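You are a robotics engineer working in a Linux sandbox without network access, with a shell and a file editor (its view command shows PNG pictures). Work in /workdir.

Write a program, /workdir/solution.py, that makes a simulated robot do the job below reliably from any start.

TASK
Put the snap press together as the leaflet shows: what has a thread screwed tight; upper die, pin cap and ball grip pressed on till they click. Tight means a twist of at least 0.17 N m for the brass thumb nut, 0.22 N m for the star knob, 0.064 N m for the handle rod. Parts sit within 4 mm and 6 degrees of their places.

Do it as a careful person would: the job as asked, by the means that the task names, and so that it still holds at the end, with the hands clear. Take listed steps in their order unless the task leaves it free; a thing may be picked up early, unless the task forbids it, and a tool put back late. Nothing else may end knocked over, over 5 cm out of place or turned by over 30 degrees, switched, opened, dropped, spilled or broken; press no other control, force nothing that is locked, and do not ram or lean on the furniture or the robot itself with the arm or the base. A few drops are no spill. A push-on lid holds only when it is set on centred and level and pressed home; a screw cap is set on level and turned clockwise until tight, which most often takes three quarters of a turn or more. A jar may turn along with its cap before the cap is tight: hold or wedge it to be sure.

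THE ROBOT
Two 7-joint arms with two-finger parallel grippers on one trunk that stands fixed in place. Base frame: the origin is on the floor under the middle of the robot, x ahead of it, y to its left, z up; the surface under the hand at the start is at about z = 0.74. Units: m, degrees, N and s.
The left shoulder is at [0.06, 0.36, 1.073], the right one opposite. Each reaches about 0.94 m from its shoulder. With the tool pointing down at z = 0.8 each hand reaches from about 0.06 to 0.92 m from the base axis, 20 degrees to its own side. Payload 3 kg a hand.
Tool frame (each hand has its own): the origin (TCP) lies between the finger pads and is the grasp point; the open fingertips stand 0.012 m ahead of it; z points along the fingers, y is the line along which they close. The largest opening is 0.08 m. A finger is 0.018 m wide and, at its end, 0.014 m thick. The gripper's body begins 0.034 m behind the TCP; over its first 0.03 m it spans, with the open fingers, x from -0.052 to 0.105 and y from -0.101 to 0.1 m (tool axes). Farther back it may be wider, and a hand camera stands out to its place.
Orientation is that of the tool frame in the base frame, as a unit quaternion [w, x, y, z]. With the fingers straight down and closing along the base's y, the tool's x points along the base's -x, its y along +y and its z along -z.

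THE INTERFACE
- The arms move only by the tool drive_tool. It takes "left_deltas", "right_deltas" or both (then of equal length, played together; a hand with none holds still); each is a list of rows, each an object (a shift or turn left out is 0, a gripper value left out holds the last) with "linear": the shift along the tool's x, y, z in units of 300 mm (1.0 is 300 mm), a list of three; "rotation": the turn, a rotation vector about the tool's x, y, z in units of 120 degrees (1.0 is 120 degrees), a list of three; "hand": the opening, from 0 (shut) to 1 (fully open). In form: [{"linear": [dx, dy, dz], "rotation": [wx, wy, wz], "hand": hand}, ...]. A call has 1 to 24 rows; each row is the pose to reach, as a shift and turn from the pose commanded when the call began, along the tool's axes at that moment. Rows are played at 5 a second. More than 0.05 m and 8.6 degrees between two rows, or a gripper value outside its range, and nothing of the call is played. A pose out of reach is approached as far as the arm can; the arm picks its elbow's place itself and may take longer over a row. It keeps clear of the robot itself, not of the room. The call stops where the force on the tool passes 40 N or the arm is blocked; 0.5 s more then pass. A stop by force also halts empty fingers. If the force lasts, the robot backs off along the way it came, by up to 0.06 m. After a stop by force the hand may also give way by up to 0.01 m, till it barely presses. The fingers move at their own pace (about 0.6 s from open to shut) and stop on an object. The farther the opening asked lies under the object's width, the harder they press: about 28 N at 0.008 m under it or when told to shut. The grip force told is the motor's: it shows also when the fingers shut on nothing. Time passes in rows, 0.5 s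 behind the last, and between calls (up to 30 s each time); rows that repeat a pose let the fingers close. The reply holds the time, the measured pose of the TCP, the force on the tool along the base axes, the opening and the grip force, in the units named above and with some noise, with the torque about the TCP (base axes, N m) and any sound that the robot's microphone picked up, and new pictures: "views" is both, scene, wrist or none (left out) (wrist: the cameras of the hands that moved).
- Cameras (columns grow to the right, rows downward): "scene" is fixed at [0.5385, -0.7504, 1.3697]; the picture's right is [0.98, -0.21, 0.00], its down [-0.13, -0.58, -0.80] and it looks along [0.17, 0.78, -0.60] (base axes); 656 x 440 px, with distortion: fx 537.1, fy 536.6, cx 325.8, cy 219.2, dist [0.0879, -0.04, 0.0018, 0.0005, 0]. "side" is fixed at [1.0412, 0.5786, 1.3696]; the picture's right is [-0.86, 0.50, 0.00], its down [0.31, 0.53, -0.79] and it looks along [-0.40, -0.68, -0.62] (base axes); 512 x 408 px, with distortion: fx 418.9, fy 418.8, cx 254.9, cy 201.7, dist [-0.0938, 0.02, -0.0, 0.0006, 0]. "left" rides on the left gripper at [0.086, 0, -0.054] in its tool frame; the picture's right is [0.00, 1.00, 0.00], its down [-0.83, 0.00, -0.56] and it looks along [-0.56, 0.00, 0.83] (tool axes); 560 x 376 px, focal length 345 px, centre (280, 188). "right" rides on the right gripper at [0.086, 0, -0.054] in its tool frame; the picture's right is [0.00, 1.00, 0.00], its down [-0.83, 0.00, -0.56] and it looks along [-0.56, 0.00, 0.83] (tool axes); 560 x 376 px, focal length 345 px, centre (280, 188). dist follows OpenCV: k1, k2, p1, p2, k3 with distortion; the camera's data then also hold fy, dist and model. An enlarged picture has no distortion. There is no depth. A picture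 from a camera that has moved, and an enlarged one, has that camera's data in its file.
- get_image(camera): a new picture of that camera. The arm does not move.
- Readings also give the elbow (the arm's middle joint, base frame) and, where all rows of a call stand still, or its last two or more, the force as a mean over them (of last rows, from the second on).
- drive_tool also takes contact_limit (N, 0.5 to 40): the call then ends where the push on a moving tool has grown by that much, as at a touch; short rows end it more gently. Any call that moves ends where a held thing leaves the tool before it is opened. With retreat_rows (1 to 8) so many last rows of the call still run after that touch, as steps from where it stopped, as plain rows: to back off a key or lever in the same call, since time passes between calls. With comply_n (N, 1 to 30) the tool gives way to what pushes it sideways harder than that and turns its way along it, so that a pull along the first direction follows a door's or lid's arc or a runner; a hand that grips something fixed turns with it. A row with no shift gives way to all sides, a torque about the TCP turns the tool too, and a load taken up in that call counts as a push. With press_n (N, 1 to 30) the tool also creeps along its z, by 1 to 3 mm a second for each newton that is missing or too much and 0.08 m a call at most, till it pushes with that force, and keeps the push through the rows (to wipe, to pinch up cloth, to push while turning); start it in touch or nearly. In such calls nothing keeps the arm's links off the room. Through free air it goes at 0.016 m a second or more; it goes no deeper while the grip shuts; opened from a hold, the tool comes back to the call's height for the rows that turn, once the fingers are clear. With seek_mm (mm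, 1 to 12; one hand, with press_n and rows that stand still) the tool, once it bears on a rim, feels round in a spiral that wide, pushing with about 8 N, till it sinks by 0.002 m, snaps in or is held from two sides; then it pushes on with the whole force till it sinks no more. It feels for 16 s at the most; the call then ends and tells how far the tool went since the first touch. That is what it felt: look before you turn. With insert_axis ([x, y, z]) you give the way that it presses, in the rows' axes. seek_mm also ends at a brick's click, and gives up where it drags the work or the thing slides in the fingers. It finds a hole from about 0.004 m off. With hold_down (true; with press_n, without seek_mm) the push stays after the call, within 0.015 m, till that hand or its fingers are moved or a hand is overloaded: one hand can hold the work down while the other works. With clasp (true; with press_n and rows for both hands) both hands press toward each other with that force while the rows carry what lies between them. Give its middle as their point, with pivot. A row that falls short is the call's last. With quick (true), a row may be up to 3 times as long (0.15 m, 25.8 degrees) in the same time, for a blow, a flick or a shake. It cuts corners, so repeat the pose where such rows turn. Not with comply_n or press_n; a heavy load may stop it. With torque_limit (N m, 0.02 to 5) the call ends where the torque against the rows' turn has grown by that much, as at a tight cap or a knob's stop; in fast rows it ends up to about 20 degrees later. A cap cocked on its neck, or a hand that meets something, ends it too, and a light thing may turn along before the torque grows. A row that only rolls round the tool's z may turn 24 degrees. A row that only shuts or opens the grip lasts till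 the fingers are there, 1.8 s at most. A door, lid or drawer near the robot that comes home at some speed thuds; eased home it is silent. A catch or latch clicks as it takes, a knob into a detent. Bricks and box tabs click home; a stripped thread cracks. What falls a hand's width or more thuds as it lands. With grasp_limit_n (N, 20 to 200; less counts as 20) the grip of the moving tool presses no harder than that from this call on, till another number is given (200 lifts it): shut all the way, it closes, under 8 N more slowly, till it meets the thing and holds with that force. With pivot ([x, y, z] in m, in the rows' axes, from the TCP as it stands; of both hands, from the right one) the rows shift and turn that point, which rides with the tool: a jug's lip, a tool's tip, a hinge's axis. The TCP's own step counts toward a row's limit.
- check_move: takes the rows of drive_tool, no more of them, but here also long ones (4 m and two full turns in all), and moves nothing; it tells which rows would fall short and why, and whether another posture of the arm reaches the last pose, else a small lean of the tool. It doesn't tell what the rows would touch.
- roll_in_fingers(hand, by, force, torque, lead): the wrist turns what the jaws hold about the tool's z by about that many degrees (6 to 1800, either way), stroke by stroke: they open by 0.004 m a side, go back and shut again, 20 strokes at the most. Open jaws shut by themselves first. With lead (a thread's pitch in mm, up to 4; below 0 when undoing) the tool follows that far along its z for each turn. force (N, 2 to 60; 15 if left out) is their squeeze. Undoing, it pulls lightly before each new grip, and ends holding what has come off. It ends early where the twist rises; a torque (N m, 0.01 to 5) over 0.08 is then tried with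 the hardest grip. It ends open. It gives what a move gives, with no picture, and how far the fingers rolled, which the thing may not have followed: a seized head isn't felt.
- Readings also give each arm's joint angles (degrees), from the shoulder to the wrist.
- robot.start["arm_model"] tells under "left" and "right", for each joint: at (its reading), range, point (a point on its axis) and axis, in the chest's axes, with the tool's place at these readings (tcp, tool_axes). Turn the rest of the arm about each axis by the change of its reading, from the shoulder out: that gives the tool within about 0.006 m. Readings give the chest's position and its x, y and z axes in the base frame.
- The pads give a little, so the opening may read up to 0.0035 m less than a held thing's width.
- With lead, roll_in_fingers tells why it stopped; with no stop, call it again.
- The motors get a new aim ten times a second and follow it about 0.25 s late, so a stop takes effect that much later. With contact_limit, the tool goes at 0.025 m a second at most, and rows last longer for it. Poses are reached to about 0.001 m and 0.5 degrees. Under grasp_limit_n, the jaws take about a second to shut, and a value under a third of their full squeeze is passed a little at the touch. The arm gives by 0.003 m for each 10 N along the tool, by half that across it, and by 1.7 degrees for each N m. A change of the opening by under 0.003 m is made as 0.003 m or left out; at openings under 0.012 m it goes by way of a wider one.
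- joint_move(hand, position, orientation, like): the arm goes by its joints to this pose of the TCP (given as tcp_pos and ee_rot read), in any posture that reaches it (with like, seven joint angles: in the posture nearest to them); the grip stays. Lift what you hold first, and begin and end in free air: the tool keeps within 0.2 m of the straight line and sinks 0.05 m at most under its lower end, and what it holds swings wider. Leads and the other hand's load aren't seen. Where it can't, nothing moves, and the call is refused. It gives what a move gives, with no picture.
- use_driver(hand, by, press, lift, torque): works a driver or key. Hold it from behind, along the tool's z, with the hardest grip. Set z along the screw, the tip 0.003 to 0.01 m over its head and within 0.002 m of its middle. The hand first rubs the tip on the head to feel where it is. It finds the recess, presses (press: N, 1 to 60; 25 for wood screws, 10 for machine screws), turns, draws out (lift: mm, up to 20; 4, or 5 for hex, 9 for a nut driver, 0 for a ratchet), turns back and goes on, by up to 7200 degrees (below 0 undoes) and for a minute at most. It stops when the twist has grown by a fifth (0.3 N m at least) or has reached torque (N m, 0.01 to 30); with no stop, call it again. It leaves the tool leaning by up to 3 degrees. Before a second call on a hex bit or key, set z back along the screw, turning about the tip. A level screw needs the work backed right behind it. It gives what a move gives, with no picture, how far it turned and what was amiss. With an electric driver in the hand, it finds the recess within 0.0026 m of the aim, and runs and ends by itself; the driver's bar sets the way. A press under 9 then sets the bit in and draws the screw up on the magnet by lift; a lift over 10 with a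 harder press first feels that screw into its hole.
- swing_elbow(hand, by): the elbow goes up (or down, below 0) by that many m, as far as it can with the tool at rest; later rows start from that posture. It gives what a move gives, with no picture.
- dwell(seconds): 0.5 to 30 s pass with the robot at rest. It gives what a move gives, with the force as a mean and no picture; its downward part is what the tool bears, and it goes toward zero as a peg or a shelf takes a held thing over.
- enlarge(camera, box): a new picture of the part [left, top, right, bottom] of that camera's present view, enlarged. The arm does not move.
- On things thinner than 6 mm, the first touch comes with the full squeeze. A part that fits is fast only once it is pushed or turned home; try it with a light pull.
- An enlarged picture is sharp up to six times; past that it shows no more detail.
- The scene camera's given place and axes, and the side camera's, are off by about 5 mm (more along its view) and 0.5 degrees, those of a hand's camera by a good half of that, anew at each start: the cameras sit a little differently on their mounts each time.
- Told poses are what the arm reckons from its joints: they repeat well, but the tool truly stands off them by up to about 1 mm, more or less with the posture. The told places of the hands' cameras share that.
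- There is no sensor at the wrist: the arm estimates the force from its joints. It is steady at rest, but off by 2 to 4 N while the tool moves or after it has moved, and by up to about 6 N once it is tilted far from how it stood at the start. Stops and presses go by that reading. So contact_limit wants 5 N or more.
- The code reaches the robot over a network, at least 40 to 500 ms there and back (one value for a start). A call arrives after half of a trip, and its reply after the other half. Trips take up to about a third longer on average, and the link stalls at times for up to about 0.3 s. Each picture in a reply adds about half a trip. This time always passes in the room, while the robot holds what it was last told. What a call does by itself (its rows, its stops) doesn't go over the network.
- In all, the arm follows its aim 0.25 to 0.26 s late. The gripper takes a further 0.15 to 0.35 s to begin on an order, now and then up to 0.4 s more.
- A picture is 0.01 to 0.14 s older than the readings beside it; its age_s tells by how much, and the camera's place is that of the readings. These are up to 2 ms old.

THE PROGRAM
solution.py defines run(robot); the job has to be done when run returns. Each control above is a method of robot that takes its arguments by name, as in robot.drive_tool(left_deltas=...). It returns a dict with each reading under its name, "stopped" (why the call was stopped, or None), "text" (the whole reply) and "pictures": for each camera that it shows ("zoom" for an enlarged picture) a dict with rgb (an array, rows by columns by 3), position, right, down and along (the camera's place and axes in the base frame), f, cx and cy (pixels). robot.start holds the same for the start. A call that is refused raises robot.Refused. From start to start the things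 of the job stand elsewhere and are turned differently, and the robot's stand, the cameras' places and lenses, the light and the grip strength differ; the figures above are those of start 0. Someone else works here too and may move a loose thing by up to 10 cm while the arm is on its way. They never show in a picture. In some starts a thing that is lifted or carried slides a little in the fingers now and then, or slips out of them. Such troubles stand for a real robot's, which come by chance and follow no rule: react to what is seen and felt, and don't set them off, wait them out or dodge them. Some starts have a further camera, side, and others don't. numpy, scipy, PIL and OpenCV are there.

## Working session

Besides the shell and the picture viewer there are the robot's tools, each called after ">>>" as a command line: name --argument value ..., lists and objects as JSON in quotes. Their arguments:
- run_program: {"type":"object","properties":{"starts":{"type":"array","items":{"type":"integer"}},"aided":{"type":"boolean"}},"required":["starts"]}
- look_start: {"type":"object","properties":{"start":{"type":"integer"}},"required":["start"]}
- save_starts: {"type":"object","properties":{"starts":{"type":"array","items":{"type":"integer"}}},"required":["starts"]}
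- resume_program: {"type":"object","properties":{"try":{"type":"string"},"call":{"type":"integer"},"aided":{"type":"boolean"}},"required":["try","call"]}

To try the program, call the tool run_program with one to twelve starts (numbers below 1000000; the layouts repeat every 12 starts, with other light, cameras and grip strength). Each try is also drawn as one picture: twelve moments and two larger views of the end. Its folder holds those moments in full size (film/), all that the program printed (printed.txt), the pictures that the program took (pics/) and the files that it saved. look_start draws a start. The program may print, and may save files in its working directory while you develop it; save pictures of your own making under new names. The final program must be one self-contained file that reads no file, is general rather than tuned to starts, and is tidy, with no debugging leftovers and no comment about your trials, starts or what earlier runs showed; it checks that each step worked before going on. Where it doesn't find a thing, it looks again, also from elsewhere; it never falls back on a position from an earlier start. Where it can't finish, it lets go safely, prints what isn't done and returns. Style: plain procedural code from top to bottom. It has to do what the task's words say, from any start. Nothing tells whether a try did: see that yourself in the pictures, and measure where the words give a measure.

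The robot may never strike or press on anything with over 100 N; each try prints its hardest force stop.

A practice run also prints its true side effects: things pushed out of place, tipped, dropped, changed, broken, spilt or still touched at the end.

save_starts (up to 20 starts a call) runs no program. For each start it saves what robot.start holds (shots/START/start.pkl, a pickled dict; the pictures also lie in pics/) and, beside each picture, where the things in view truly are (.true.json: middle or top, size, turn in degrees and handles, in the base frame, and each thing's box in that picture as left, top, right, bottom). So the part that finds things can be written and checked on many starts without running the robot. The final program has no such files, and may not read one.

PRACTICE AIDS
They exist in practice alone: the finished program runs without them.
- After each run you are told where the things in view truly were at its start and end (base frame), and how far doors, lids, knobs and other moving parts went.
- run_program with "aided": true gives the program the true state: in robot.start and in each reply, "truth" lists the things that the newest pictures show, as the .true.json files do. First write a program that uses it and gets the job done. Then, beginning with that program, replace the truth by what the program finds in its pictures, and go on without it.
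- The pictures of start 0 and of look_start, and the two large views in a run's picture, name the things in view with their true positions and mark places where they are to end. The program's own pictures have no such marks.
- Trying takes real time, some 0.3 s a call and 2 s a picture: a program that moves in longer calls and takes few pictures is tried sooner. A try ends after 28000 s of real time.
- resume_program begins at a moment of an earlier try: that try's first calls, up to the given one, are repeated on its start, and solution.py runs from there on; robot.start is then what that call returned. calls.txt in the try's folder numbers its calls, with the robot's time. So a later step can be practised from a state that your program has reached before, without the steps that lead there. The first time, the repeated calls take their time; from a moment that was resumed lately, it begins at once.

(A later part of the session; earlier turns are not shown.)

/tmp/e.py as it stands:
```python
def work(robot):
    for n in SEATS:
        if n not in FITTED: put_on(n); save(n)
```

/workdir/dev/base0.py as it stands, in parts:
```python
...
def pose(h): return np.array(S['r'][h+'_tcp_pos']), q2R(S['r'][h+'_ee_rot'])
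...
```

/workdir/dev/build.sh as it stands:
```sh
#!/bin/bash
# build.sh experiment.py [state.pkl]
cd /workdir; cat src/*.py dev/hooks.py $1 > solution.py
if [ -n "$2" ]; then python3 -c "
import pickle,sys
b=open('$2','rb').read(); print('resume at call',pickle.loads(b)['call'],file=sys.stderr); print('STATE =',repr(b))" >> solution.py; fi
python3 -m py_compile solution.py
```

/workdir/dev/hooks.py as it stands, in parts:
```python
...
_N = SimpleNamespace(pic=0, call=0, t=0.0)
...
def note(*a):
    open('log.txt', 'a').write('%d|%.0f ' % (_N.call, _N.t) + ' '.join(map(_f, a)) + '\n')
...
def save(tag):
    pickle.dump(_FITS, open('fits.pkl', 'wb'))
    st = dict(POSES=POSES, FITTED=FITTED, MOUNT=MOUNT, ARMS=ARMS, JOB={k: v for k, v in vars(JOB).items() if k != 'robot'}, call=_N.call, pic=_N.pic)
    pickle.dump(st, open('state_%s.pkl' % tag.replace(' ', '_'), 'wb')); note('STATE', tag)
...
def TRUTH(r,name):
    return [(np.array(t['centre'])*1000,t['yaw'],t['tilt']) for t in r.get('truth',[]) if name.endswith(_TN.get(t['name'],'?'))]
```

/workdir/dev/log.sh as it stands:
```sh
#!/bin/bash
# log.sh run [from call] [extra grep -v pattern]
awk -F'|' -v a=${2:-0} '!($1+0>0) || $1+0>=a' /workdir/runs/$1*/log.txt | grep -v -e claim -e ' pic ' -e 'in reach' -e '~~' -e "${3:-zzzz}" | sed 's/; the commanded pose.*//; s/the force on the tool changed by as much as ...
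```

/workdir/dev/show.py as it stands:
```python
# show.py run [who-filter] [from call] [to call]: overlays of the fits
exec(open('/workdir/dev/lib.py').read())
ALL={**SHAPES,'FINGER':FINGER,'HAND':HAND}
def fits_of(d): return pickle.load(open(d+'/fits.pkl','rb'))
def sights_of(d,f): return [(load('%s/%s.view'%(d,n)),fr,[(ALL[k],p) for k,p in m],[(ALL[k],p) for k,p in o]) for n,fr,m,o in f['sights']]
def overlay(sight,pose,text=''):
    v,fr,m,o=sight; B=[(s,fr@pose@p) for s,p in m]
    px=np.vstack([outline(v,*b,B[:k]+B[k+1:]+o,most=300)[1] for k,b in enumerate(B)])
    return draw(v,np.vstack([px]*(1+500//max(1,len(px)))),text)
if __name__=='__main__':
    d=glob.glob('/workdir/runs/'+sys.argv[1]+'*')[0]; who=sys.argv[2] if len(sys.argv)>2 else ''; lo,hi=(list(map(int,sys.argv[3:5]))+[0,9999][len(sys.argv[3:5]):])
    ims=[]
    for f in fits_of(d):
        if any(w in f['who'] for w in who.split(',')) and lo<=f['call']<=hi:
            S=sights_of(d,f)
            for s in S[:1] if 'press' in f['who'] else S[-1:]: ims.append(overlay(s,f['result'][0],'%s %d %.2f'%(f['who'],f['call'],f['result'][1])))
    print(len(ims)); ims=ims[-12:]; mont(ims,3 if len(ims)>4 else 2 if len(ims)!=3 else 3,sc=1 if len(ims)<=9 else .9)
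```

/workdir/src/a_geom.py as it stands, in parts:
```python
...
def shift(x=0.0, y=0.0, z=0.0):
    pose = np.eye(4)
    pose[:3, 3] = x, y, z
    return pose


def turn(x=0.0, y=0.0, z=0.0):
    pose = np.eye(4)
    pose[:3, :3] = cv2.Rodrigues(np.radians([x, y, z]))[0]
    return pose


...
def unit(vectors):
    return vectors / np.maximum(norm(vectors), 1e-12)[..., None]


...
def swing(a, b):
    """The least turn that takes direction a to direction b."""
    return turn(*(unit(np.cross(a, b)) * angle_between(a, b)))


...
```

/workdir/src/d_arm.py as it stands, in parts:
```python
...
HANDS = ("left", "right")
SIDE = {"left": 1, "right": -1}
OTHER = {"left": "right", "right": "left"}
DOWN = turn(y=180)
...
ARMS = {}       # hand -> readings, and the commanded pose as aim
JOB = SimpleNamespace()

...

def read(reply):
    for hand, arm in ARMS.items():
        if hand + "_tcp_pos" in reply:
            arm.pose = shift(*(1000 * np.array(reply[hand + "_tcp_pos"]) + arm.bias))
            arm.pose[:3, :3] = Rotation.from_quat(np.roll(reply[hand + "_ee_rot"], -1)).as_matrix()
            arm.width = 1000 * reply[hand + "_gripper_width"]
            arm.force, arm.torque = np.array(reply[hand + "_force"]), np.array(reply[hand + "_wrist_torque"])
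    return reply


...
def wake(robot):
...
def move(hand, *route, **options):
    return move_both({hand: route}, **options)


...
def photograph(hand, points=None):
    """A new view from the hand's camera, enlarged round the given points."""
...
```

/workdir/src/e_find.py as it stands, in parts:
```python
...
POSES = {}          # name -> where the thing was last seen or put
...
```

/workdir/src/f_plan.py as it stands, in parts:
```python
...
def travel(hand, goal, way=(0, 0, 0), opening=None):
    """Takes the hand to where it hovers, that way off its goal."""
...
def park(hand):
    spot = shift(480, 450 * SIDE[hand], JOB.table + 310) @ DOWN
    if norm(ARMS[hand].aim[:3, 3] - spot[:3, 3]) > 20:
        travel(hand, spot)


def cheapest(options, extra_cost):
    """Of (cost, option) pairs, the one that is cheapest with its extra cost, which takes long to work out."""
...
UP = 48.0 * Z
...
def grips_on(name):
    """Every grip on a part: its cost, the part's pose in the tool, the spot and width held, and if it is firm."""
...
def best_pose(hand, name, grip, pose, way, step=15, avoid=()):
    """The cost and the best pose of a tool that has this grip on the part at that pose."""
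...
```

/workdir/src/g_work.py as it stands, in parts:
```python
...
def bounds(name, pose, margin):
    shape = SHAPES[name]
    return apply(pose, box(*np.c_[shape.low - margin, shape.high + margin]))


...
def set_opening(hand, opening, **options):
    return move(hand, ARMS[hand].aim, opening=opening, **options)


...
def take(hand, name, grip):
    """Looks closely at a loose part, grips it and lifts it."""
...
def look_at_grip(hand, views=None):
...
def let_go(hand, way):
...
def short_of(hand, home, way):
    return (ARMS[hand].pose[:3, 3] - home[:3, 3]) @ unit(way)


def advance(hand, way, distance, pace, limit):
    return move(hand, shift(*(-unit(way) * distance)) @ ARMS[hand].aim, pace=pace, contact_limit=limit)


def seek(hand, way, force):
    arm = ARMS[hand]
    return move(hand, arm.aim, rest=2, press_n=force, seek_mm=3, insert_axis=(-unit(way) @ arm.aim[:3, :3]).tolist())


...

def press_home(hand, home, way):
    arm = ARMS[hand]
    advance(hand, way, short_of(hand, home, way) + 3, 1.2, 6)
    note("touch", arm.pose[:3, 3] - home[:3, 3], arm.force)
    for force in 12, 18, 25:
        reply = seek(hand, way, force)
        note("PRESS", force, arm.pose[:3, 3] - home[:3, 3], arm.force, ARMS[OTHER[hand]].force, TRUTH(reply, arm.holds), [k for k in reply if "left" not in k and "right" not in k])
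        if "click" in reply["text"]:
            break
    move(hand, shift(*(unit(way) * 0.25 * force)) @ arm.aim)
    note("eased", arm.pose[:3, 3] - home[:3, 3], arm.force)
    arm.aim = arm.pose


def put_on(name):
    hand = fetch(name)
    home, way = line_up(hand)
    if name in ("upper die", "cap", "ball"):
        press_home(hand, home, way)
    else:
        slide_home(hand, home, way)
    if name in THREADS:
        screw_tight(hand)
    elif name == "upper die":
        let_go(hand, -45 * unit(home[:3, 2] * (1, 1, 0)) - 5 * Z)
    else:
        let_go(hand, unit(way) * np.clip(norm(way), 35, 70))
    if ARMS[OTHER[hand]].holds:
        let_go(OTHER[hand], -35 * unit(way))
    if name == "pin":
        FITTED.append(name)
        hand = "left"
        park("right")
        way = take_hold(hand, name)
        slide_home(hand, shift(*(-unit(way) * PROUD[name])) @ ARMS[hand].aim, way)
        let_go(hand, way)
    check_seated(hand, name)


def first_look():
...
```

```bash
cd /workdir; dev/log.sh 025 467 | cut -c1-330; grep '  >' runs/025*/log.txt | cut -c1-600;  python3 dev/show.py 025 seated,grip
```

```text
468|1010 press base 0.65 [ 1.97 -1.92  0.  ] [-0.19  0.03  0.28]
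468|1010 press head 0.75 [-0.27  0.43  0.2 ] [ 0.   -0.   -0.28]
468|1010 press ram 0.00 [0. 0. 0.] [0. 0. 0.]
468|1010 grip 0.69 [-0.13 -0.05  0.3   0.01 -0.23  0.05]
469|1013 close_in 12.50 [-0.28 -0.21  0.04] [0.05 0.23 0.09] [1.1 2.  0.2]
470|1014 close_in 12 [-0.08 -0.11 -0.46] [ 0.13  0.22 -0.  ] [ 0.6  2.1 -0.3]
471|1017 touch [-0.08 -0.61  1.34] [ 2.6  2.5 -2.6]
472|1020   > drive_tool {'press_n': 12, 'seek_mm': 3} the right tool went since the first touch: [-0.0001, 0.0001, 0.0066] | heard: snap | stopped in row 3 (right hand): it sank and bears again, or is held from two sides
472|1020 PRESS 12 [-0.48 -0.51 10.44] [ 0.5 -0.1 -4.3] [0.4 0.3 2.8] (([682. -19. 835.] -46.00 179)) (stopped text time_s chest position chest axes heard truth pictures)
473|1027   > drive_tool {'press_n': 18, 'seek_mm': 3} the right tool went since the first touch: [0.0007, 0.0003, 0.0002] | stopped in row 3 (right hand): it sank and bears again, or is held from two sides
473|1027 PRESS 18 [ 0.12 -0.11 10.84] [ 0.1 -0.5 -4.6] [0.2 0.7 0.7] (([682. -19. 836.] -46.00 179)) (stopped text time_s chest position chest axes truth pictures)
474|1034   > drive_tool {'press_n': 25, 'seek_mm': 3} the right tool went since the first touch: [0.0001, -0.0001, 0.0003] | stopped in row 3 (right hand): it sank and bears again, or is held from two sides
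474|1034 PRESS 25 [ 0.22 -0.21 11.04] [-1.9  0.3 -9.2] [1.3 0.  1.4] (([682. -19. 836.] -46.00 180)) (stopped text time_s chest position chest axes truth pictures)
475|1035 eased [ 0.42 -0.01 10.74] [-5.  -1.2 -1.6]
477|1039 let go [-0.9  -0.64 -5.2 ]
479|1042 let go [-0.18 -1.29 10.44]
481|1042 press base 0.67 [ 0.12 -0.2  -0.23] [0.03 0.02 0.06]
481|1042 press head 0.73 [ 0.09 -0.03  0.  ] [0.   0.   0.22]
481|1042 press ram 0.00 [0. 0. 0.] [0. 0. 0.]
481|1042 SEATED upper die 0.88 [ 0.01 -0.46 -0.22  0.08  0.03  0.  ]
481|1042 STATE upper die
481|1042 PLAN lever 6.56 ([627.55 215.53] (left 0 16 True))
481|1042 Traceback (most recent call last):
  File "solution.py", line 1460, in run
    work(robot)
  File "solution.py", line 1469, in work
    if n not in FITTED: put_on(n); save(n)
  File "solution.py", line 1367, in put_on
    hand = fetch(name)
  File "solution.py", line 1313, in fetch
    take(hand, name, target)
  File "solution.py", line 1117, in take
    park(OTHER[hand])
  File "solution.py", line 861, in park
    travel(hand, spot)
  File "solution.py", line 845, in travel
    arm, route = ARMS[hand], route_to(hand, shift(*way) @ goal, opening or 0)
  File "solution.py", line 840, in route_to
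    raise Trouble(f"the {hand} hand has no clear way")
<run_path>.Trouble: the right hand has no clear way

481|1042 STATE end
472|1020   > drive_tool {'press_n': 12, 'seek_mm': 3} the right tool went since the first touch: [-0.0001, 0.0001, 0.0066] | heard: snap | stopped in row 3 (right hand): it sank and bears again, or is held from two sides; the commanded pose is now the measured one
473|1027   > drive_tool {'press_n': 18, 'seek_mm': 3} the right tool went since the first touch: [0.0007, 0.0003, 0.0002] | stopped in row 3 (right hand): it sank and bears again, or is held from two sides; the commanded pose is now the measured one
474|1034   > drive_tool {'press_n': 25, 'seek_mm': 3} the right tool went since the first touch: [0.0001, -0.0001, 0.0003] | stopped in row 3 (right hand): it sank and bears again, or is held from two sides; the commanded pose is now the measured one
2
```

View /workdir/pics/m1.png

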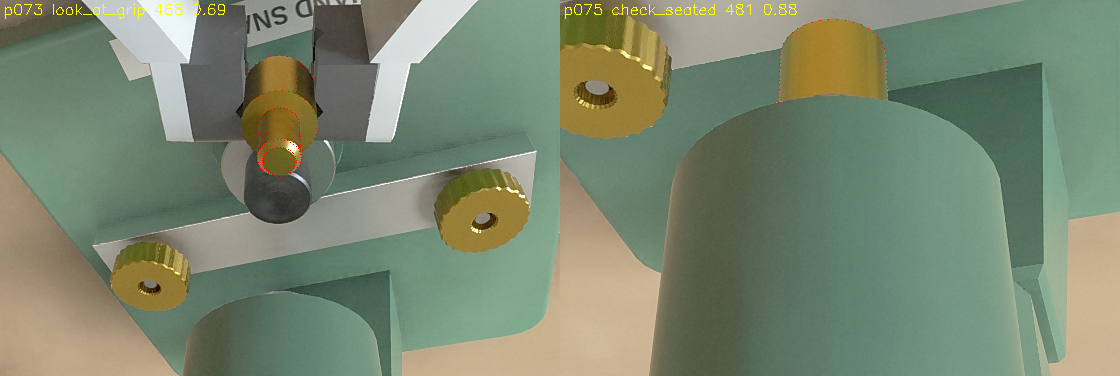

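```bash
cd /workdir; python3 - <<'EOF'
p='src/g_work.py'; s=open(p).read()
a=s.index('def press_home'); b=s.index('def put_on')
s=s[:a]+'''def press_home(hand, home, way):
    arm = ARMS[hand]
    JOB.heard = ""
    reply = advance(hand, way, short_of(hand, home, way) - 2, 1.2, 6)
    note("touch", arm.pose[:3, 3] - home[:3, 3], arm.force)
    if short_of(hand, home, way) > 6:
        seek(hand, way, 8)
    start = arm.aim
    for depth in np.arange(1.5, 18, 1.5):
        reply = move(hand, shift(*(-unit(way) * depth)) @ start)
        note("PRESS", depth, arm.pose[:3, 3] - home[:3, 3], arm.force, ARMS[OTHER[hand]].force, TRUTH(reply, arm.holds))
        if "snap" in JOB.heard or reply["stopped"] or arm.force @ unit(way) > 30:
            break
    move(hand, shift(*(-unit(way) * ((start - home)[:3, 3] @ unit(way)))) @ start, pace=3)
    note("eased", arm.pose[:3, 3] - home[:3, 3], arm.force)


'''+s[b:]
s=s.replace('''        let_go(OTHER[hand], -35 * unit(way))
''','''        let_go(OTHER[hand], -35 * unit(way))
        park(OTHER[hand])
''')
open(p,'w').write(s)
p='src/d_arm.py'; s=open(p).read()
s=s.replace('''def read(reply):
''','''def read(reply):
    JOB.heard += str(reply.get("heard") or "")
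''').replace("JOB = SimpleNamespace()",'JOB = SimpleNamespace(heard="")')
open(p,'w').write(s)
EOF
dev/build.sh /tmp/e.py runs/022_start97/state_fix.pkl
```

```text
resume at call 456
```

>>> resume_program --try "022_start97" --call 456 --aided true

```text
start 97: the program ran to its end; ended at 1183 s after 93 calls; force stops 0; side effects: none; picture: runs/026_start97/film.png
truly, at the start (base frame, m): press base middle [0.726, -0.009, 0.818], turned -75.0 degrees; die holder middle [0.74, -0.143, 0.75], turned -101.0 degrees; cupped lower die middle [0.844, -0.205, 0.767], turned -91.0 degrees; cloth fence middle [0.598, -0.25, 0.745], turned -102.0 degrees; square spacer middle [0.858, 0.087, 0.757], turned -91.0 degrees; press head middle [0.64, 0.134, 0.787], turned -88.0 degrees; clamp collar middle [0.915, 0.252, 0.744], turned -119.0 degrees; return spring middle [0.793, 0.192, 0.752], turned -62.0 degrees; press ram middle [0.743, 0.285, 0.78], turned -94.0 degrees; lever block middle [0.628, 0.216, 0.758], turned -66.0 degrees; pivot pin middle [0.843, -0.295, 0.772], turned -91.0 degrees; brass thumb nut middle [0.591, -0.042, 0.747], turned -54.0 degrees; brass thumb nut middle [0.582, -0.12, 0.747], turned -84.0 degrees; star knob middle [0.82, 0.3, 0.75], turned -63.0 degrees; brass upper die middle [0.844, -0.25, 0.769], turned -91.0 degrees; pin cap middle [0.68, -0.152, 0.747], turned -69.0 degrees
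truly, at the end (base frame, m): press base middle [0.725, -0.008, 0.818], turned -75.0 degrees; die holder middle [0.682, -0.019, 0.771], turned -92.0 degrees; cupped lower die middle [0.682, -0.019, 0.783], turned -51.0 degrees; cloth fence middle [0.714, -0.011, 0.765], turned -76.0 degrees; square spacer middle [0.774, 0.005, 0.822], turned -164.0 degrees; press head middle [0.728, -0.008, 0.887], turned -74.0 degrees; clamp collar middle [0.774, 0.005, 0.879], turned 137.0 degrees; return spring middle [0.683, -0.022, 0.887], turned -31.0 degrees; press ram middle [0.682, -0.022, 0.869], turned 76.0 degrees; lever block middle [0.692, -0.019, 0.927], turned -74.0 degrees; pivot pin middle [0.776, 0.063, 0.766], turned 132.0 degrees; brass thumb nut middle [0.7, 0.039, 0.777], turned 37.0 degrees; brass thumb nut middle [0.726, -0.061, 0.777], turned -55.0 degrees; star knob middle [0.774, 0.005, 0.893], turned -100.0 degrees; brass upper die middle [0.682, -0.022, 0.826], turned -44.0 degrees; pin cap middle [0.68, -0.152, 0.747], turned -69.0 degrees
"the grip on the {name} failed")
<run_path>.Trouble: the grip on the pin failed
```

```bash
cd /workdir; dev/log.sh 026 471 'close_in\|travel' | cut -c1-200 | grep -v '^ ';  python3 dev/show.py 026 take,seated,grip 485
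```

```text
471|1016 touch [ 0.25  0.08 -1.98] [ 2.6  1.8 -1.2]
472|1017 PRESS 1.50 [ 0.05 -0.02 -1.58] [ 2.2  2.4 -1.6] [1.5 1.2 2.1] (([681. -18. 825.] -46.00 180))
473|1019 PRESS 3.00 [ 0.05 -0.22  0.42] [ 1.8  2.2 -2.2] [ 0.9 -0.4  4.2] (([682. -19. 827.] -46.00 180))
474|1020 PRESS 4.50 [ 0.15 -0.22  1.32] [ 1.8  1.9 -3.4] [ 1.8 -0.1  4.9] (([682. -19. 828.] -46.00 180))
475|1021 PRESS 6.00 [-0.05 -0.32  2.52] [ 2.6  1.8 -5.8] [-1.2  0.7  6.9] (([682. -19. 829.] -46.00 180))
476|1022 PRESS 7.50 [ 0.05 -0.32  3.72] [ 1.6  0.1 -7.6] [-1.2  0.1 10.2] (([682. -19. 830.] -46.00 180))
477|1023 PRESS 9.00 [ 0.15 -0.42  4.92] [ 1.4  0.9 -8.6] [ 0.4  0.2 11.5] (([682. -19. 831.] -46.00 180))
478|1024 PRESS 10.50 [-0.15 -0.52  6.72] [  0.6   1.1 -10.6] [-1.7  1.7 14.3] (([682. -19. 833.] -46.00 180))
479|1025   > drive_tool {} heard: snap
479|1025 PRESS 12.00 [ 0.05 -0.22  8.52] [  1.2  -0.2 -10.3] [-1.8  1.3 13.9] (([682. -19. 834.] -46.00 179))
480|1026 eased [0.15 0.08 1.92] [1.2 0.4 1.1]
482|1030 let go [ 0.03 -0.18  0.52]
484|1034 let go [-0.27 -0.1   0.06]
489|1041 press base 0.65 [0.2  0.22 0.03] [-0.08 -0.03  0.01]
489|1041 press head 0.68 [0.02 0.05 0.01] [-0.   0.   0.1]
489|1041 press ram 0.00 [0. 0. 0.] [0. 0. 0.]
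489|1041 SEATED upper die 0.94 [-0.21 -0.25 -0.26  0.04  0.01 -0.  ]
489|1041 STATE upper die
489|1041 PLAN lever 6.55 ([627.55 215.53] (left 0 16 True))
495|1056 take lever 0.83 [626.69 216.66 739.98  -0.    -0.    24.15] [-0.86  1.13 -0.02 -0.   -0.    0.02]
498|1060 gripped 15.70 16 [1.8 1.5 0.2]
499|1062 lifted 15.70 [ 1.4 -0.2 -2.1]
499|1062 seating lever [-0.  0. -1.] [-0.97 -0.25  0.  ]
503|1066 press base 0.75 [-0.97  1.57  0.99] [-0.14  0.02 -0.03]
503|1066 press head 0.70 [ 0.08 -0.04 -0.07] [-0.    0.    0.08]
503|1066 grip 0.71 [ 1.4  -0.   -0.32  0.09  3.51 -0.13]
506|1072 slide [-0.03 -0.   21.62] [2.6 1.7 0.6]
507|1074   > drive_tool {'contact_limit': 7} stopped in row 6 (left hand): touch
507|1074 slide [-0.73 -0.2   4.92] [ 0.2 -1.2 -0.5]
508|1081   > drive_tool {'press_n': 10, 'seek_mm': 3} the left tool went since the first touch: [-0.0084, -0.0004, -0.0006]
508|1081 SEEK [-9.63 -0.6   0.02] [ 6.3 -7.8  6.6]
509|1084   > drive_tool {'contact_limit': 7} stopped in row 5 (left hand): touch
509|1084 slide [-9.53 -0.    0.22] [ 2.9 -1.1  0. ]
511|1087 let go [-0.   0.4 -0.8]
513|1087 press base 0.69 [-0.51  1.23 -0.28] [-0.42 -0.22 -0.24]
513|1087 press head 0.66 [ 0.18 -0.06 -0.09] [-0.   -0.   -0.62]
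513|1087 SEATED lever 0.68 [-7.01  0.41 -0.14 -0.03 -0.8  -1.24]
513|1087 STATE lever
513|1087 PLAN pin 42.47 ([ 843.76 -296.53] (right -30 16 True))
518|1100 take pin 0.83 [ 843.21 -296.56  743.31    0.     -0.     -0.78] [-0.55 -0.03 -0.69 -0.    0.    0.  ]
521|1104 gripped 15.00 16 [1.4 2.  1.7]
522|1106 lifted 15.00 [ 2.2  2.2 -1.2]
522|1106 seating pin [ 0.66 -0.73 -0.17] [-0.68 -0.68  0.3 ]
527|1114 press base 0.57 [ 1.56 -2.69 -0.21] [-0.25 -0.19 -0.06]
527|1114 press head 0.53 [ 0.01  0.01 -0.13] [ 0.   -0.    0.44]
527|1114 grip 0.77 [ 0.35 -0.43  0.68  0.68 -0.14 -0.39]
530|1120 slide [-5.55 18.21 -0.39] [-2.1  4.  -3.5]
531|1122   > drive_tool {'contact_limit': 7} stopped in row 5 (right hand): touch
531|1122 slide [-4.35 10.61  0.31] [-1.4  2.7 -2.6]
532|1139   > drive_tool {'press_n': 10, 'seek_mm': 3} the right tool went since the first touch: [0.0016, -0.0056, 0.0002]
532|1139 SEEK [-2.45  5.01  0.71] [-3.2  9.3 -5.8]
533|1141 slide [-3.15  4.61  1.41] [-3.5 14.9 -5. ]
534|1142 slide [-3.15  4.51  1.41] [-4.5 16.5 -4.1]
535|1144 slide [-3.55  2.41  1.91] [-6.8 21.4 -4.3]
536|1160   > drive_tool {'press_n': 10, 'seek_mm': 3} the right tool went since the first touch: [0.0019, -0.0034, 0.0011]
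536|1160 SEEK [-1.85 -0.89  3.11] [-2.5  9.3 -4.4]
537|1162   > drive_tool {'contact_limit': 7} stopped in row 5 (right hand): touch
537|1162 slide [-1.85 -0.69  2.91] [-2.2  3.4 -2.9]
539|1166   > drive_tool {} heard: thud
539|1166 let go [ 2.   -0.98 -1.2 ]
542|1172 hold pin 0 [ 0.25 -0.97 -0.  ] [-0.95 -0.24 -0.17]
546|1177 press base 0.45 [-3.39 -1.19  0.83] [ 0.03 -0.21  2.2 ]
546|1177 press head 0.41 [-0.04 -0.24 -0.05] [ 0.   -0.    0.47]
549|1183 gripped 0.00 16 [ 6.2  2.6 -0.6]
549|1183 Traceback (most recent call last):
<run_path>.Trouble: the grip on the pin failed

549|1183 STATE end
6
```

View /workdir/pics/m1.png

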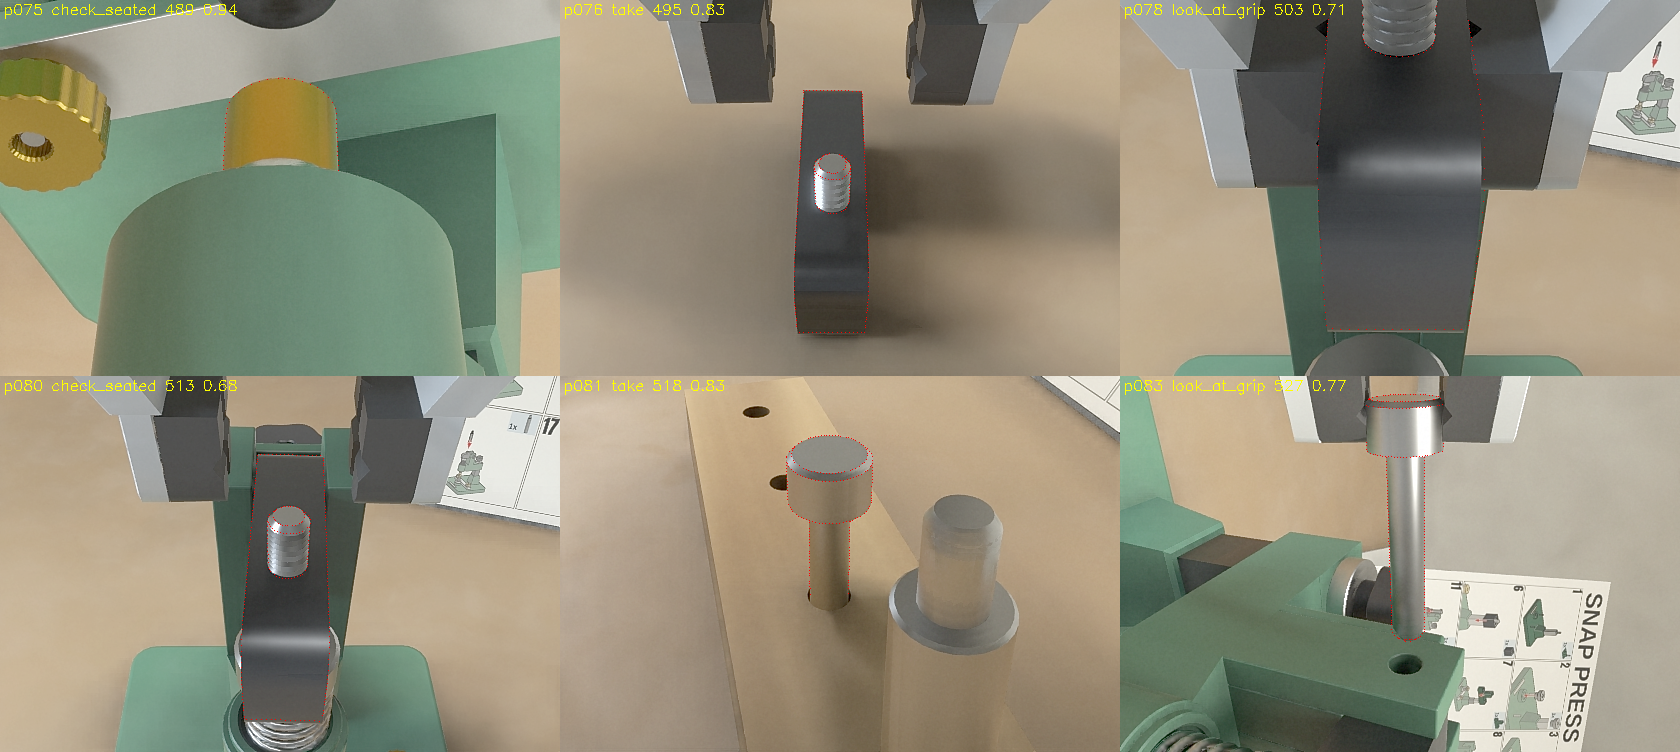

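```bash
cd /workdir; cat dev/pm.py dev/meas.py | cut -c1-260; ls runs/01[3-9]*/ | grep -c view; for d in runs/0[01]*; do echo $d $(ls $d | grep -c view); done | grep -v ' 0$'
```

```text
# parametric models for measuring
def studp(r,z0,z1,c): return lathe((r,z0),(r,z1-c),(r-c,z1))
SIDE=turn(90,0,0)
def m_base(d):
    pl=np.vstack([rounded((-d.hx,d.hx),(-d.hy,d.hy),[d.rc]*4,z,i) for z,i in [(d.z0,0)]+[(d.top-d.f+d.f*np.sin(a),d.f-d.f*np.cos(a)) for a in np.radians([0,22,45,68,90])]])
    return make_shape([('g',pl),('g',lathe((d.br,d.top),(d.br,d.bz))+[d.bx,0,0]),
      ('g',lathe((d.p0,d.top),(d.p1,d.pz),section=square)+[d.cx,0,0]),
      ('s',lathe((d.ch,d.pz),(d.ch,d.cz0),(d.ch1,d.cz),section=square)+[d.cx,0,0]),
      ('s',studp(d.tr,d.cz,d.tz,1)+[d.cx,0,0])]+[('s',studp(d.sr,d.top,d.sz,.8)+[d.sx,s*d.sy,0]) for s in(-1,1)],
      [(circle(d.bh,d.bz)+[d.bx,0,0],Z),(box((d.l0,d.l1),(-d.ly,d.ly),(d.top,))[[0,1,3,2]],Z)],2)
def m_head(d):
    return make_shape([('g',box((d.t0,d.xe),(-d.w,d.w),(0,d.h))),('g',np.vstack([box((d.t0,),(-d.w,d.w),(0,d.h)),box((-38,),(-d.nw,d.nw),(0,d.h))])),
      ('g',lathe((d.nr,0),(d.nr,d.h))+[-48,0,0]),('g',lathe((d.rr,d.h),(d.rr,d.rz))+[-48,0,0]),
      ('g',box((d.t0,d.t1),(-d.w,d.w),(d.h,d.fl))),('g',box((d.t0,d.t1),(d.sw,d.w),(d.fl,d.top))),('g',box((d.t0,d.t1),(-d.w,-d.sw),(d.fl,d.top))),
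      ('g',box((d.t1,d.t2),(-d.bw,d.bw),(d.h,d.bz)))],
      [(circle(d.ri,d.rz)+[-48,0,0],Z),(square(d.sq,d.h)+[d.cx,0,0],Z)]+[(apply(shift(d.px,s*d.w,d.pz)@SIDE,circle(d.pr,0)),s*Y) for s in(-1,1)],1.5)
def m_lever(d):
    body=np.vstack([apply(SIDE,rounded((-d.l,d.l),(0,d.h),[d.r0,d.r1,d.r2,d.r2],s*d.w)) for s in(-1,1)])
    return make_shape([('k',body),('s',studp(d.sr,d.h,d.sz,1)+[d.sx,0,0])],[(apply(shift(d.px,s*d.w,d.pz)@SIDE,circle(d.pr,0)),s*Y) for s in(-1,1)])
def m_two(d):
    return make_shape([('s',lathe((d.r0-d.c0,0),(d.r0,d.c0),(d.r0,d.z0))),('s',lathe((d.r1,d.z0),(d.r1,d.z1-d.c1),(d.r1-d.c1,d.z1)))],[(circle(d.rh,d.z1),Z)] if hasattr(d,'rh') else [])
def m_one(d):
    return make_shape([('s',lathe((d.r1,0),(d.r1,d.z1-d.c1),(d.r1-d.c1,d.z1)))],[(circle(d.rh,d.z1),Z)] if hasattr(d,'rh') else [])
def m_upper(d):
    return make_shape([('b',lathe((d.r,0),(d.r,d.z0),(d.r1,d.z1))),('b',lathe((d.r2,d.z1),(d.r3,d.z2)))],[],.5)
def m_ball(d):
    return make_shape([('r',lathe(*[(d.r*np.cos(a),d.z+d.r*np.sin(a)) for a in np.radians(np.arange(-67,89,9))]))])
def m_fence(d):
    return make_shape([('s',box((-d.w,d.w),(-d.l,d.l),(0,d.h)))],[(circle(d.r,d.h)+[0,s*d.y,0],Z) for s in(-1,1)])
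def m_rack(d):
    return make_shape([('s',box((-d.w,d.w),(-d.l,d.l),(0,d.h)))],[],2)
def m_spacer(d):
    return make_shape([('s',lathe((d.a,0),(d.a,d.h),section=square))],[(square(d.b,d.h),Z)])
def m_knob(d):
    a=np.radians(np.arange(-30,31,7.5)); r=d.r1+d.am*np.cos(6*a)
    lobe=np.vstack([np.c_[np.r_[0,r*np.cos(a)],np.r_[0,r*np.sin(a)],np.full(10,z)] for z in (d.z0,d.z1)])
    return make_shape([('k',lathe((d.r0,0),(d.r0,d.z0)))]+[('k',apply(turn(0,0,k*60),lobe)) for k in range(6)],[(circle(d.rh,d.z1),Z)])
def m_spring(d):
    return make_shape([('s',lathe((d.r-1,0),(d.r-.3,.3),(d.r,1),(d.r,d.h-1),(d.r-.3,d.h-.3),(d.r-1,d.h)))])
PM=dict(
 base=(m_base,dict(hx=83,hy=83,rc=15,z0=2,top=20,f=2.5,br=18,bz=30,bx=-45,bh=10,cx=51,p0=24,p1=17.5,pz=65,ch=10,cz0=131,ch1=8,cz=134,tr=3.5,tz=156,sr=2.7,sz=42,sx=-11,sy=52,l0=-77,l1=-66,ly=34.5),(747,-28,740,6)),
 head=(m_head,dict(t0=-22,t1=5,t2=9,xe=66,w=18,h=35,nw=12,nr=17.5,rr=16,rz=37,ri=13,fl=70,sw=8.5,top=95,bw=17.3,bz=88,sq=10.3,cx=48,px=-8,pz=82,pr=4.5),(612,147,740,13)),
 lever=(m_lever,dict(l=33.5,h=24,w=8,r0=5,r1=8,r2=3,sr=3.7,sz=36,sx=-10,px=21.5,pz=12,pr=4.3),(600,264,740,4)),
 holder=(m_two,dict(r0=9.5,c0=1,z0=9.5,r1=14.5,z1=21,c1=.5,rh=5.2),(715,-159,740,0)),
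 nut=(m_two,dict(r0=8,c0=.5,z0=4,r1=12,z1=14,c1=.4,rh=3.8),(630,-157,740,0)),
 cap=(m_one,dict(r1=8,z1=14,c1=.5),(708,-291,740,0)),
 collar=(m_one,dict(r1=16,z1=8,c1=.5,rh=5.2),(887,184,740,0)),
 lower=(m_one,dict(r1=8.5,z1=12,c1=.5),(831,-232,766,0)),
 upper=(m_upper,dict(r=6.5,z0=12,r1=4.2,z1=14.2,r2=1.8,r3=1,z2=16),(823,-276,766,0)),
 pin=(m_two,dict(r0=4,c0=.01,z0=24,r1=8,z1=34,c1=1),(815,-321,766,0)),
 rod=(m_two,dict(r0=7,c0=.01,z0=42,r1=4,z1=54,c1=1),(807,-365,766,0)),
 ram=(m_two,dict(r0=11.5,c0=1,z0=9,r1=7.3,z1=80,c1=1.5,rh=3.7),(690,293,740,0)),
 ball=(m_ball,dict(r=15,z=14),(634,-223,740,0)),
 fence=(m_fence,dict(w=11,l=70,h=10,r=3.6,y=52),(576,-148,740,-3)),
 rack=(m_rack,dict(w=20,l=95,h=26),(819,-298,740,-10)),
 spacer=(m_spacer,dict(a=14,h=35,b=11.5),(904,124,740,13)),
 knob=(m_knob,dict(r0=9,z0=8,r1=15.8,am=1,z1=21,rh=4.5),(706,237,740,-72)),
 spring=(m_spring,dict(r=11.5,h=25),(801,182,740,0)),
)
import sys,glob,pickle,time,os
for f in ['src/a_geom.py','src/c_fit.py','dev/pm.py']: exec(open('/workdir/'+f).read())
from scipy.spatial import cKDTree
np.set_printoptions(precision=2,suppress=True,linewidth=170)
MOUNT=dict(left=np.eye(4),right=np.eye(4))
def load(f):
    p=pickle.load(open(f,'rb')); T=np.eye(4); T[:3,:3]=Rotation.from_matrix(np.c_[p['right'],p['down'],p['along']]).as_matrix(); T[:3,3]=p['position']*1000
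    v=SimpleNamespace(told=T,hand=p['hand'],f=p['f'],centre=np.array([p['cx'],p['cy']])-.5,blockers=[],rgb=p['rgb'],name=os.path.basename(f)[:-4],raw=p); prepare(v,p['rgb']); return v
def six(x): return shift(*x[:3])@turn(*x[3:6])
def draw(v,px,sc=1):
    im=(255*(v.rgb[:,:,::-1]/255.)**.6).astype(np.uint8).copy()
    for u in px: cv2.circle(im,(int(round(u[0])),int(round(u[1]))),0,(0,0,255),-1)
    im=im[::-1,::-1].copy(); cv2.putText(im,v.name,(3,14),0,.45,(0,255,255)); return im
def mont(ims,cols,out):
    while len(ims)%cols: ims.append(ims[0]*0)
    cv2.imwrite(out,np.vstack([np.hstack(ims[i:i+cols]) for i in range(0,len(ims),cols)]))
def views_of(n):
    ns=['base','boss','col'] if n=='base' else [n]
    return [load(f) for m in ns for f in sorted(glob.glob(f'/workdir/data0/v*_{m}.pkl'))]
ST=pickle.load(open('/workdir/dev/meas.pkl','rb')) if os.path.exists('/workdir/dev/meas.pkl') else dict(mount=dict(left=np.zeros(6),right=np.zeros(6)),dims={},pose={})
def solve(names,sigmas,mount=False,dims=True,fix=(),vs=0.4,freez=False):
    V={n:views_of(n) for n in names}
    P={}; prior={}
    for h in MOUNT:
        for i in range(6): P['m',h,i]=ST['mount'][h][i]; prior['m',h,i]=((0,3 if i<3 else .4) if mount else None)
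    for n in names:
        for i in range(4): P['p',n,i]=ST['pose'].get(n,PM[n][2])[i]; prior['p',n,i]=(PM[n][2][i],[3,3,1 if freez else .3,10][i])
        for k,val in PM[n][1].items(): P['d',n,k]=val if k in fix else ST['dims'].get(n,{}).get(k,val); prior['d',n,k]=(val,1. if val>1.01 or val<0 else .1*val) if dims and k not in fix else None
        for v in V[n]:
            for i in range(3): P['v',v.name[:3],i]=0; prior['v',v.name[:3],i]=(0,vs)
    def build(P,n): return PM[n][0](SimpleNamespace(**{k:P['d',n,k] for k in PM[n][1]}))
    def ps(P,n,v):
        for h in MOUNT: MOUNT[h]=six([P['m',h,i] for i in range(6)])
        return shift(*[P['p',n,i]+P['v',v.name[:3],i] for i in range(3)])@turn(0,0,P['p',n,3])
    keys=[k for k in P if prior[k]]
    for sg in sigmas:
        data=[]
        for n in names:
            sh=build(P,n); var={k:build({**P,k:P[k]+.004},n) for k in keys if k[:2]==('d',n)}
            mv={}
            for k,s2 in var.items():
                feat=lambda s:np.c_[s.points,3*(s.side_a+s.side_b)]
                d,i=cKDTree(feat(s2)).query(feat(sh)); dd=s2.points[i]-sh.points; dd-=sh.tangent*(dd*sh.tangent).sum(1)[:,None]; dd[norm(dd)>.012]=0; mv[k]=dd/.004
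            tree=cKDTree(sh.points)
            for v in V[n]:
                T=ps(P,n,v); pts,px,nr=outline(v,sh,T,most=700)
                if len(pts)<5: continue
                mm=norm(apply(T,pts.mean(0))-v.told[:3,3])/v.f
                off,st=edges_across(v,px,nr,int(3*sg/mm+2)); J=np.zeros((len(pts),len(keys))); idx=tree.query(pts)[1]
                for j,k in enumerate(keys):
                    if k in mv: J[:,j]=((project(v,apply(ps(P,n,v),pts+.01*mv[k][idx]))-px)*nr).sum(1)/.01
                    elif k[:2] in(('m',v.hand),('p',n),('v',v.name[:3])): T2=ps({**P,k:P[k]+.01},n,v); J[:,j]=((project(v,apply(T2,pts))-px)*nr).sum(1)/.01
                data.append((J,off,st,max(sg/mm,.7)))
        dx=np.zeros(len(keys)); pw=np.array([prior[k][1]**-2 for k in keys]); p0=np.array([prior[k][0]-P[k] for k in keys])
        for it in range(12):
            H=np.diag(pw); g=pw*p0; q=[]
            for J,off,st,s in data:
                w=st*np.exp(-.5*((off-(J@dx)[:,None])/s)**2); tot=w.sum(1); tgt=(w*off).sum(1)/(tot+1e-9); W=tot/(tot+.1); q.append(W.mean()); W=W/s**2/3
                H=H+J.T@(J*W[:,None]); g=g+J.T@(W*tgt)
            dx=np.linalg.solve(H,g)
        for k,d in zip(keys,dx): P[k]+=d
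    ims=[]
    for n in names:
        ST['dims'][n]={k:P['d',n,k] for k in PM[n][1]}; ST['pose'][n]=[P['p',n,i] for i in range(4)]
        print(n,np.array(ST['pose'][n]),' '.join(f'{k}={v:.2f}' for k,v in ST['dims'][n].items()) if dims else '','q=%.2f'%np.mean(q))
        sh=build(P,n)
        for v in V[n]: ims.append(draw(v,outline(v,sh,ps(P,n,v),most=900)[1]))
    if mount:
        for h in MOUNT: ST['mount'][h]=np.array([P['m',h,i] for i in range(6)]); print(h,ST['mount'][h])
        print({k[1]:np.array([P['v',k[1],i] for i in range(3)]).round(2).tolist() for k in P if k[0]=='v'})
    pickle.dump(ST,open('/workdir/dev/meas.pkl','wb'))
    return ims
67
runs/011_start0 7
runs/012_start0 6
runs/012_start13 6
runs/012_start26 6
runs/012_start39 6
runs/012_start54 6
runs/012_start69 6
runs/013_start0 9
runs/015_start0 16
runs/015_start13 9
runs/016_start0 24
runs/017_start0 3
runs/018_start0 5
runs/019_start0 1
```

```bash
cd /workdir; cat > /tmp/e2.py <<'EOF'
def work(robot):
    wake(robot); first_look(); save('first')
    S=[]
    for n in ['lever','cap','ball','rod','pin','lower die','upper die','holder','first nut','knob','spring','ram','collar','spacer','fence','head']:
        if n not in POSES: note('MISSING',n); continue
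        try:
            c,o=cheapest([(g.cost,(h,g)) for h in HANDS for g in grips_on(n)], lambda o: best_pose(o[0],n,o[1],POSES[n],UP)[0])
            if o is None: note('NOGRIP',n); continue
            h,g=o; a=ARMS[h]; w=OTHER[h]
            take(h,n,g); back=a.aim.copy(); nominal=a.grip
            try: look_at_grip(h)
            except Trouble as e: note(e)
            a.grip=nominal
            P=shift(590,0,1030)
            view=P@swing(Z,-SIDE[w]*Y)@shift(z=-125)
            first=True
            for yaw in 0,SIDE[h]*85:
                travel(h,P@turn(z=yaw)@DOWN@shift(z=-15))
                for want in ([-X,-Z] if first else [-Z,-X]):
                    t=max((view@turn(z=k) for k in range(0,360,90)),key=lambda t:t[:3,0]@want)
                    if first: travel(w,t,opening=80); first=False
                    else: move(w,t,rest=1)
                    v=photograph(w,bounds(n,a.pose@a.grip,4)); S.append((n,v.name,a.pose,a.grip)); note('width',a.width,TRUTH(_N.last,n))
            travel(h,back)
            try: look_at_grip(h)
            except Trouble as e: note(e)
            move(h,shift(*-UP)@back@shift(z=-0.5),pace=6); a.grip=nominal
            let_go(h,UP)
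        except Trouble as e:
            note('TROUBLE',n,e)
            for h in HANDS:
                ARMS[h].holds=None; set_opening(h,ARMS[h].width+8); move(h,shift(z=max(0,1000-ARMS[h].aim[2,3]))@ARMS[h].aim); photograph(h)
        pickle.dump(S,open('session.pkl','wb'))
EOF
dev/build.sh /tmp/e2.py
```

```text
(no output)
```

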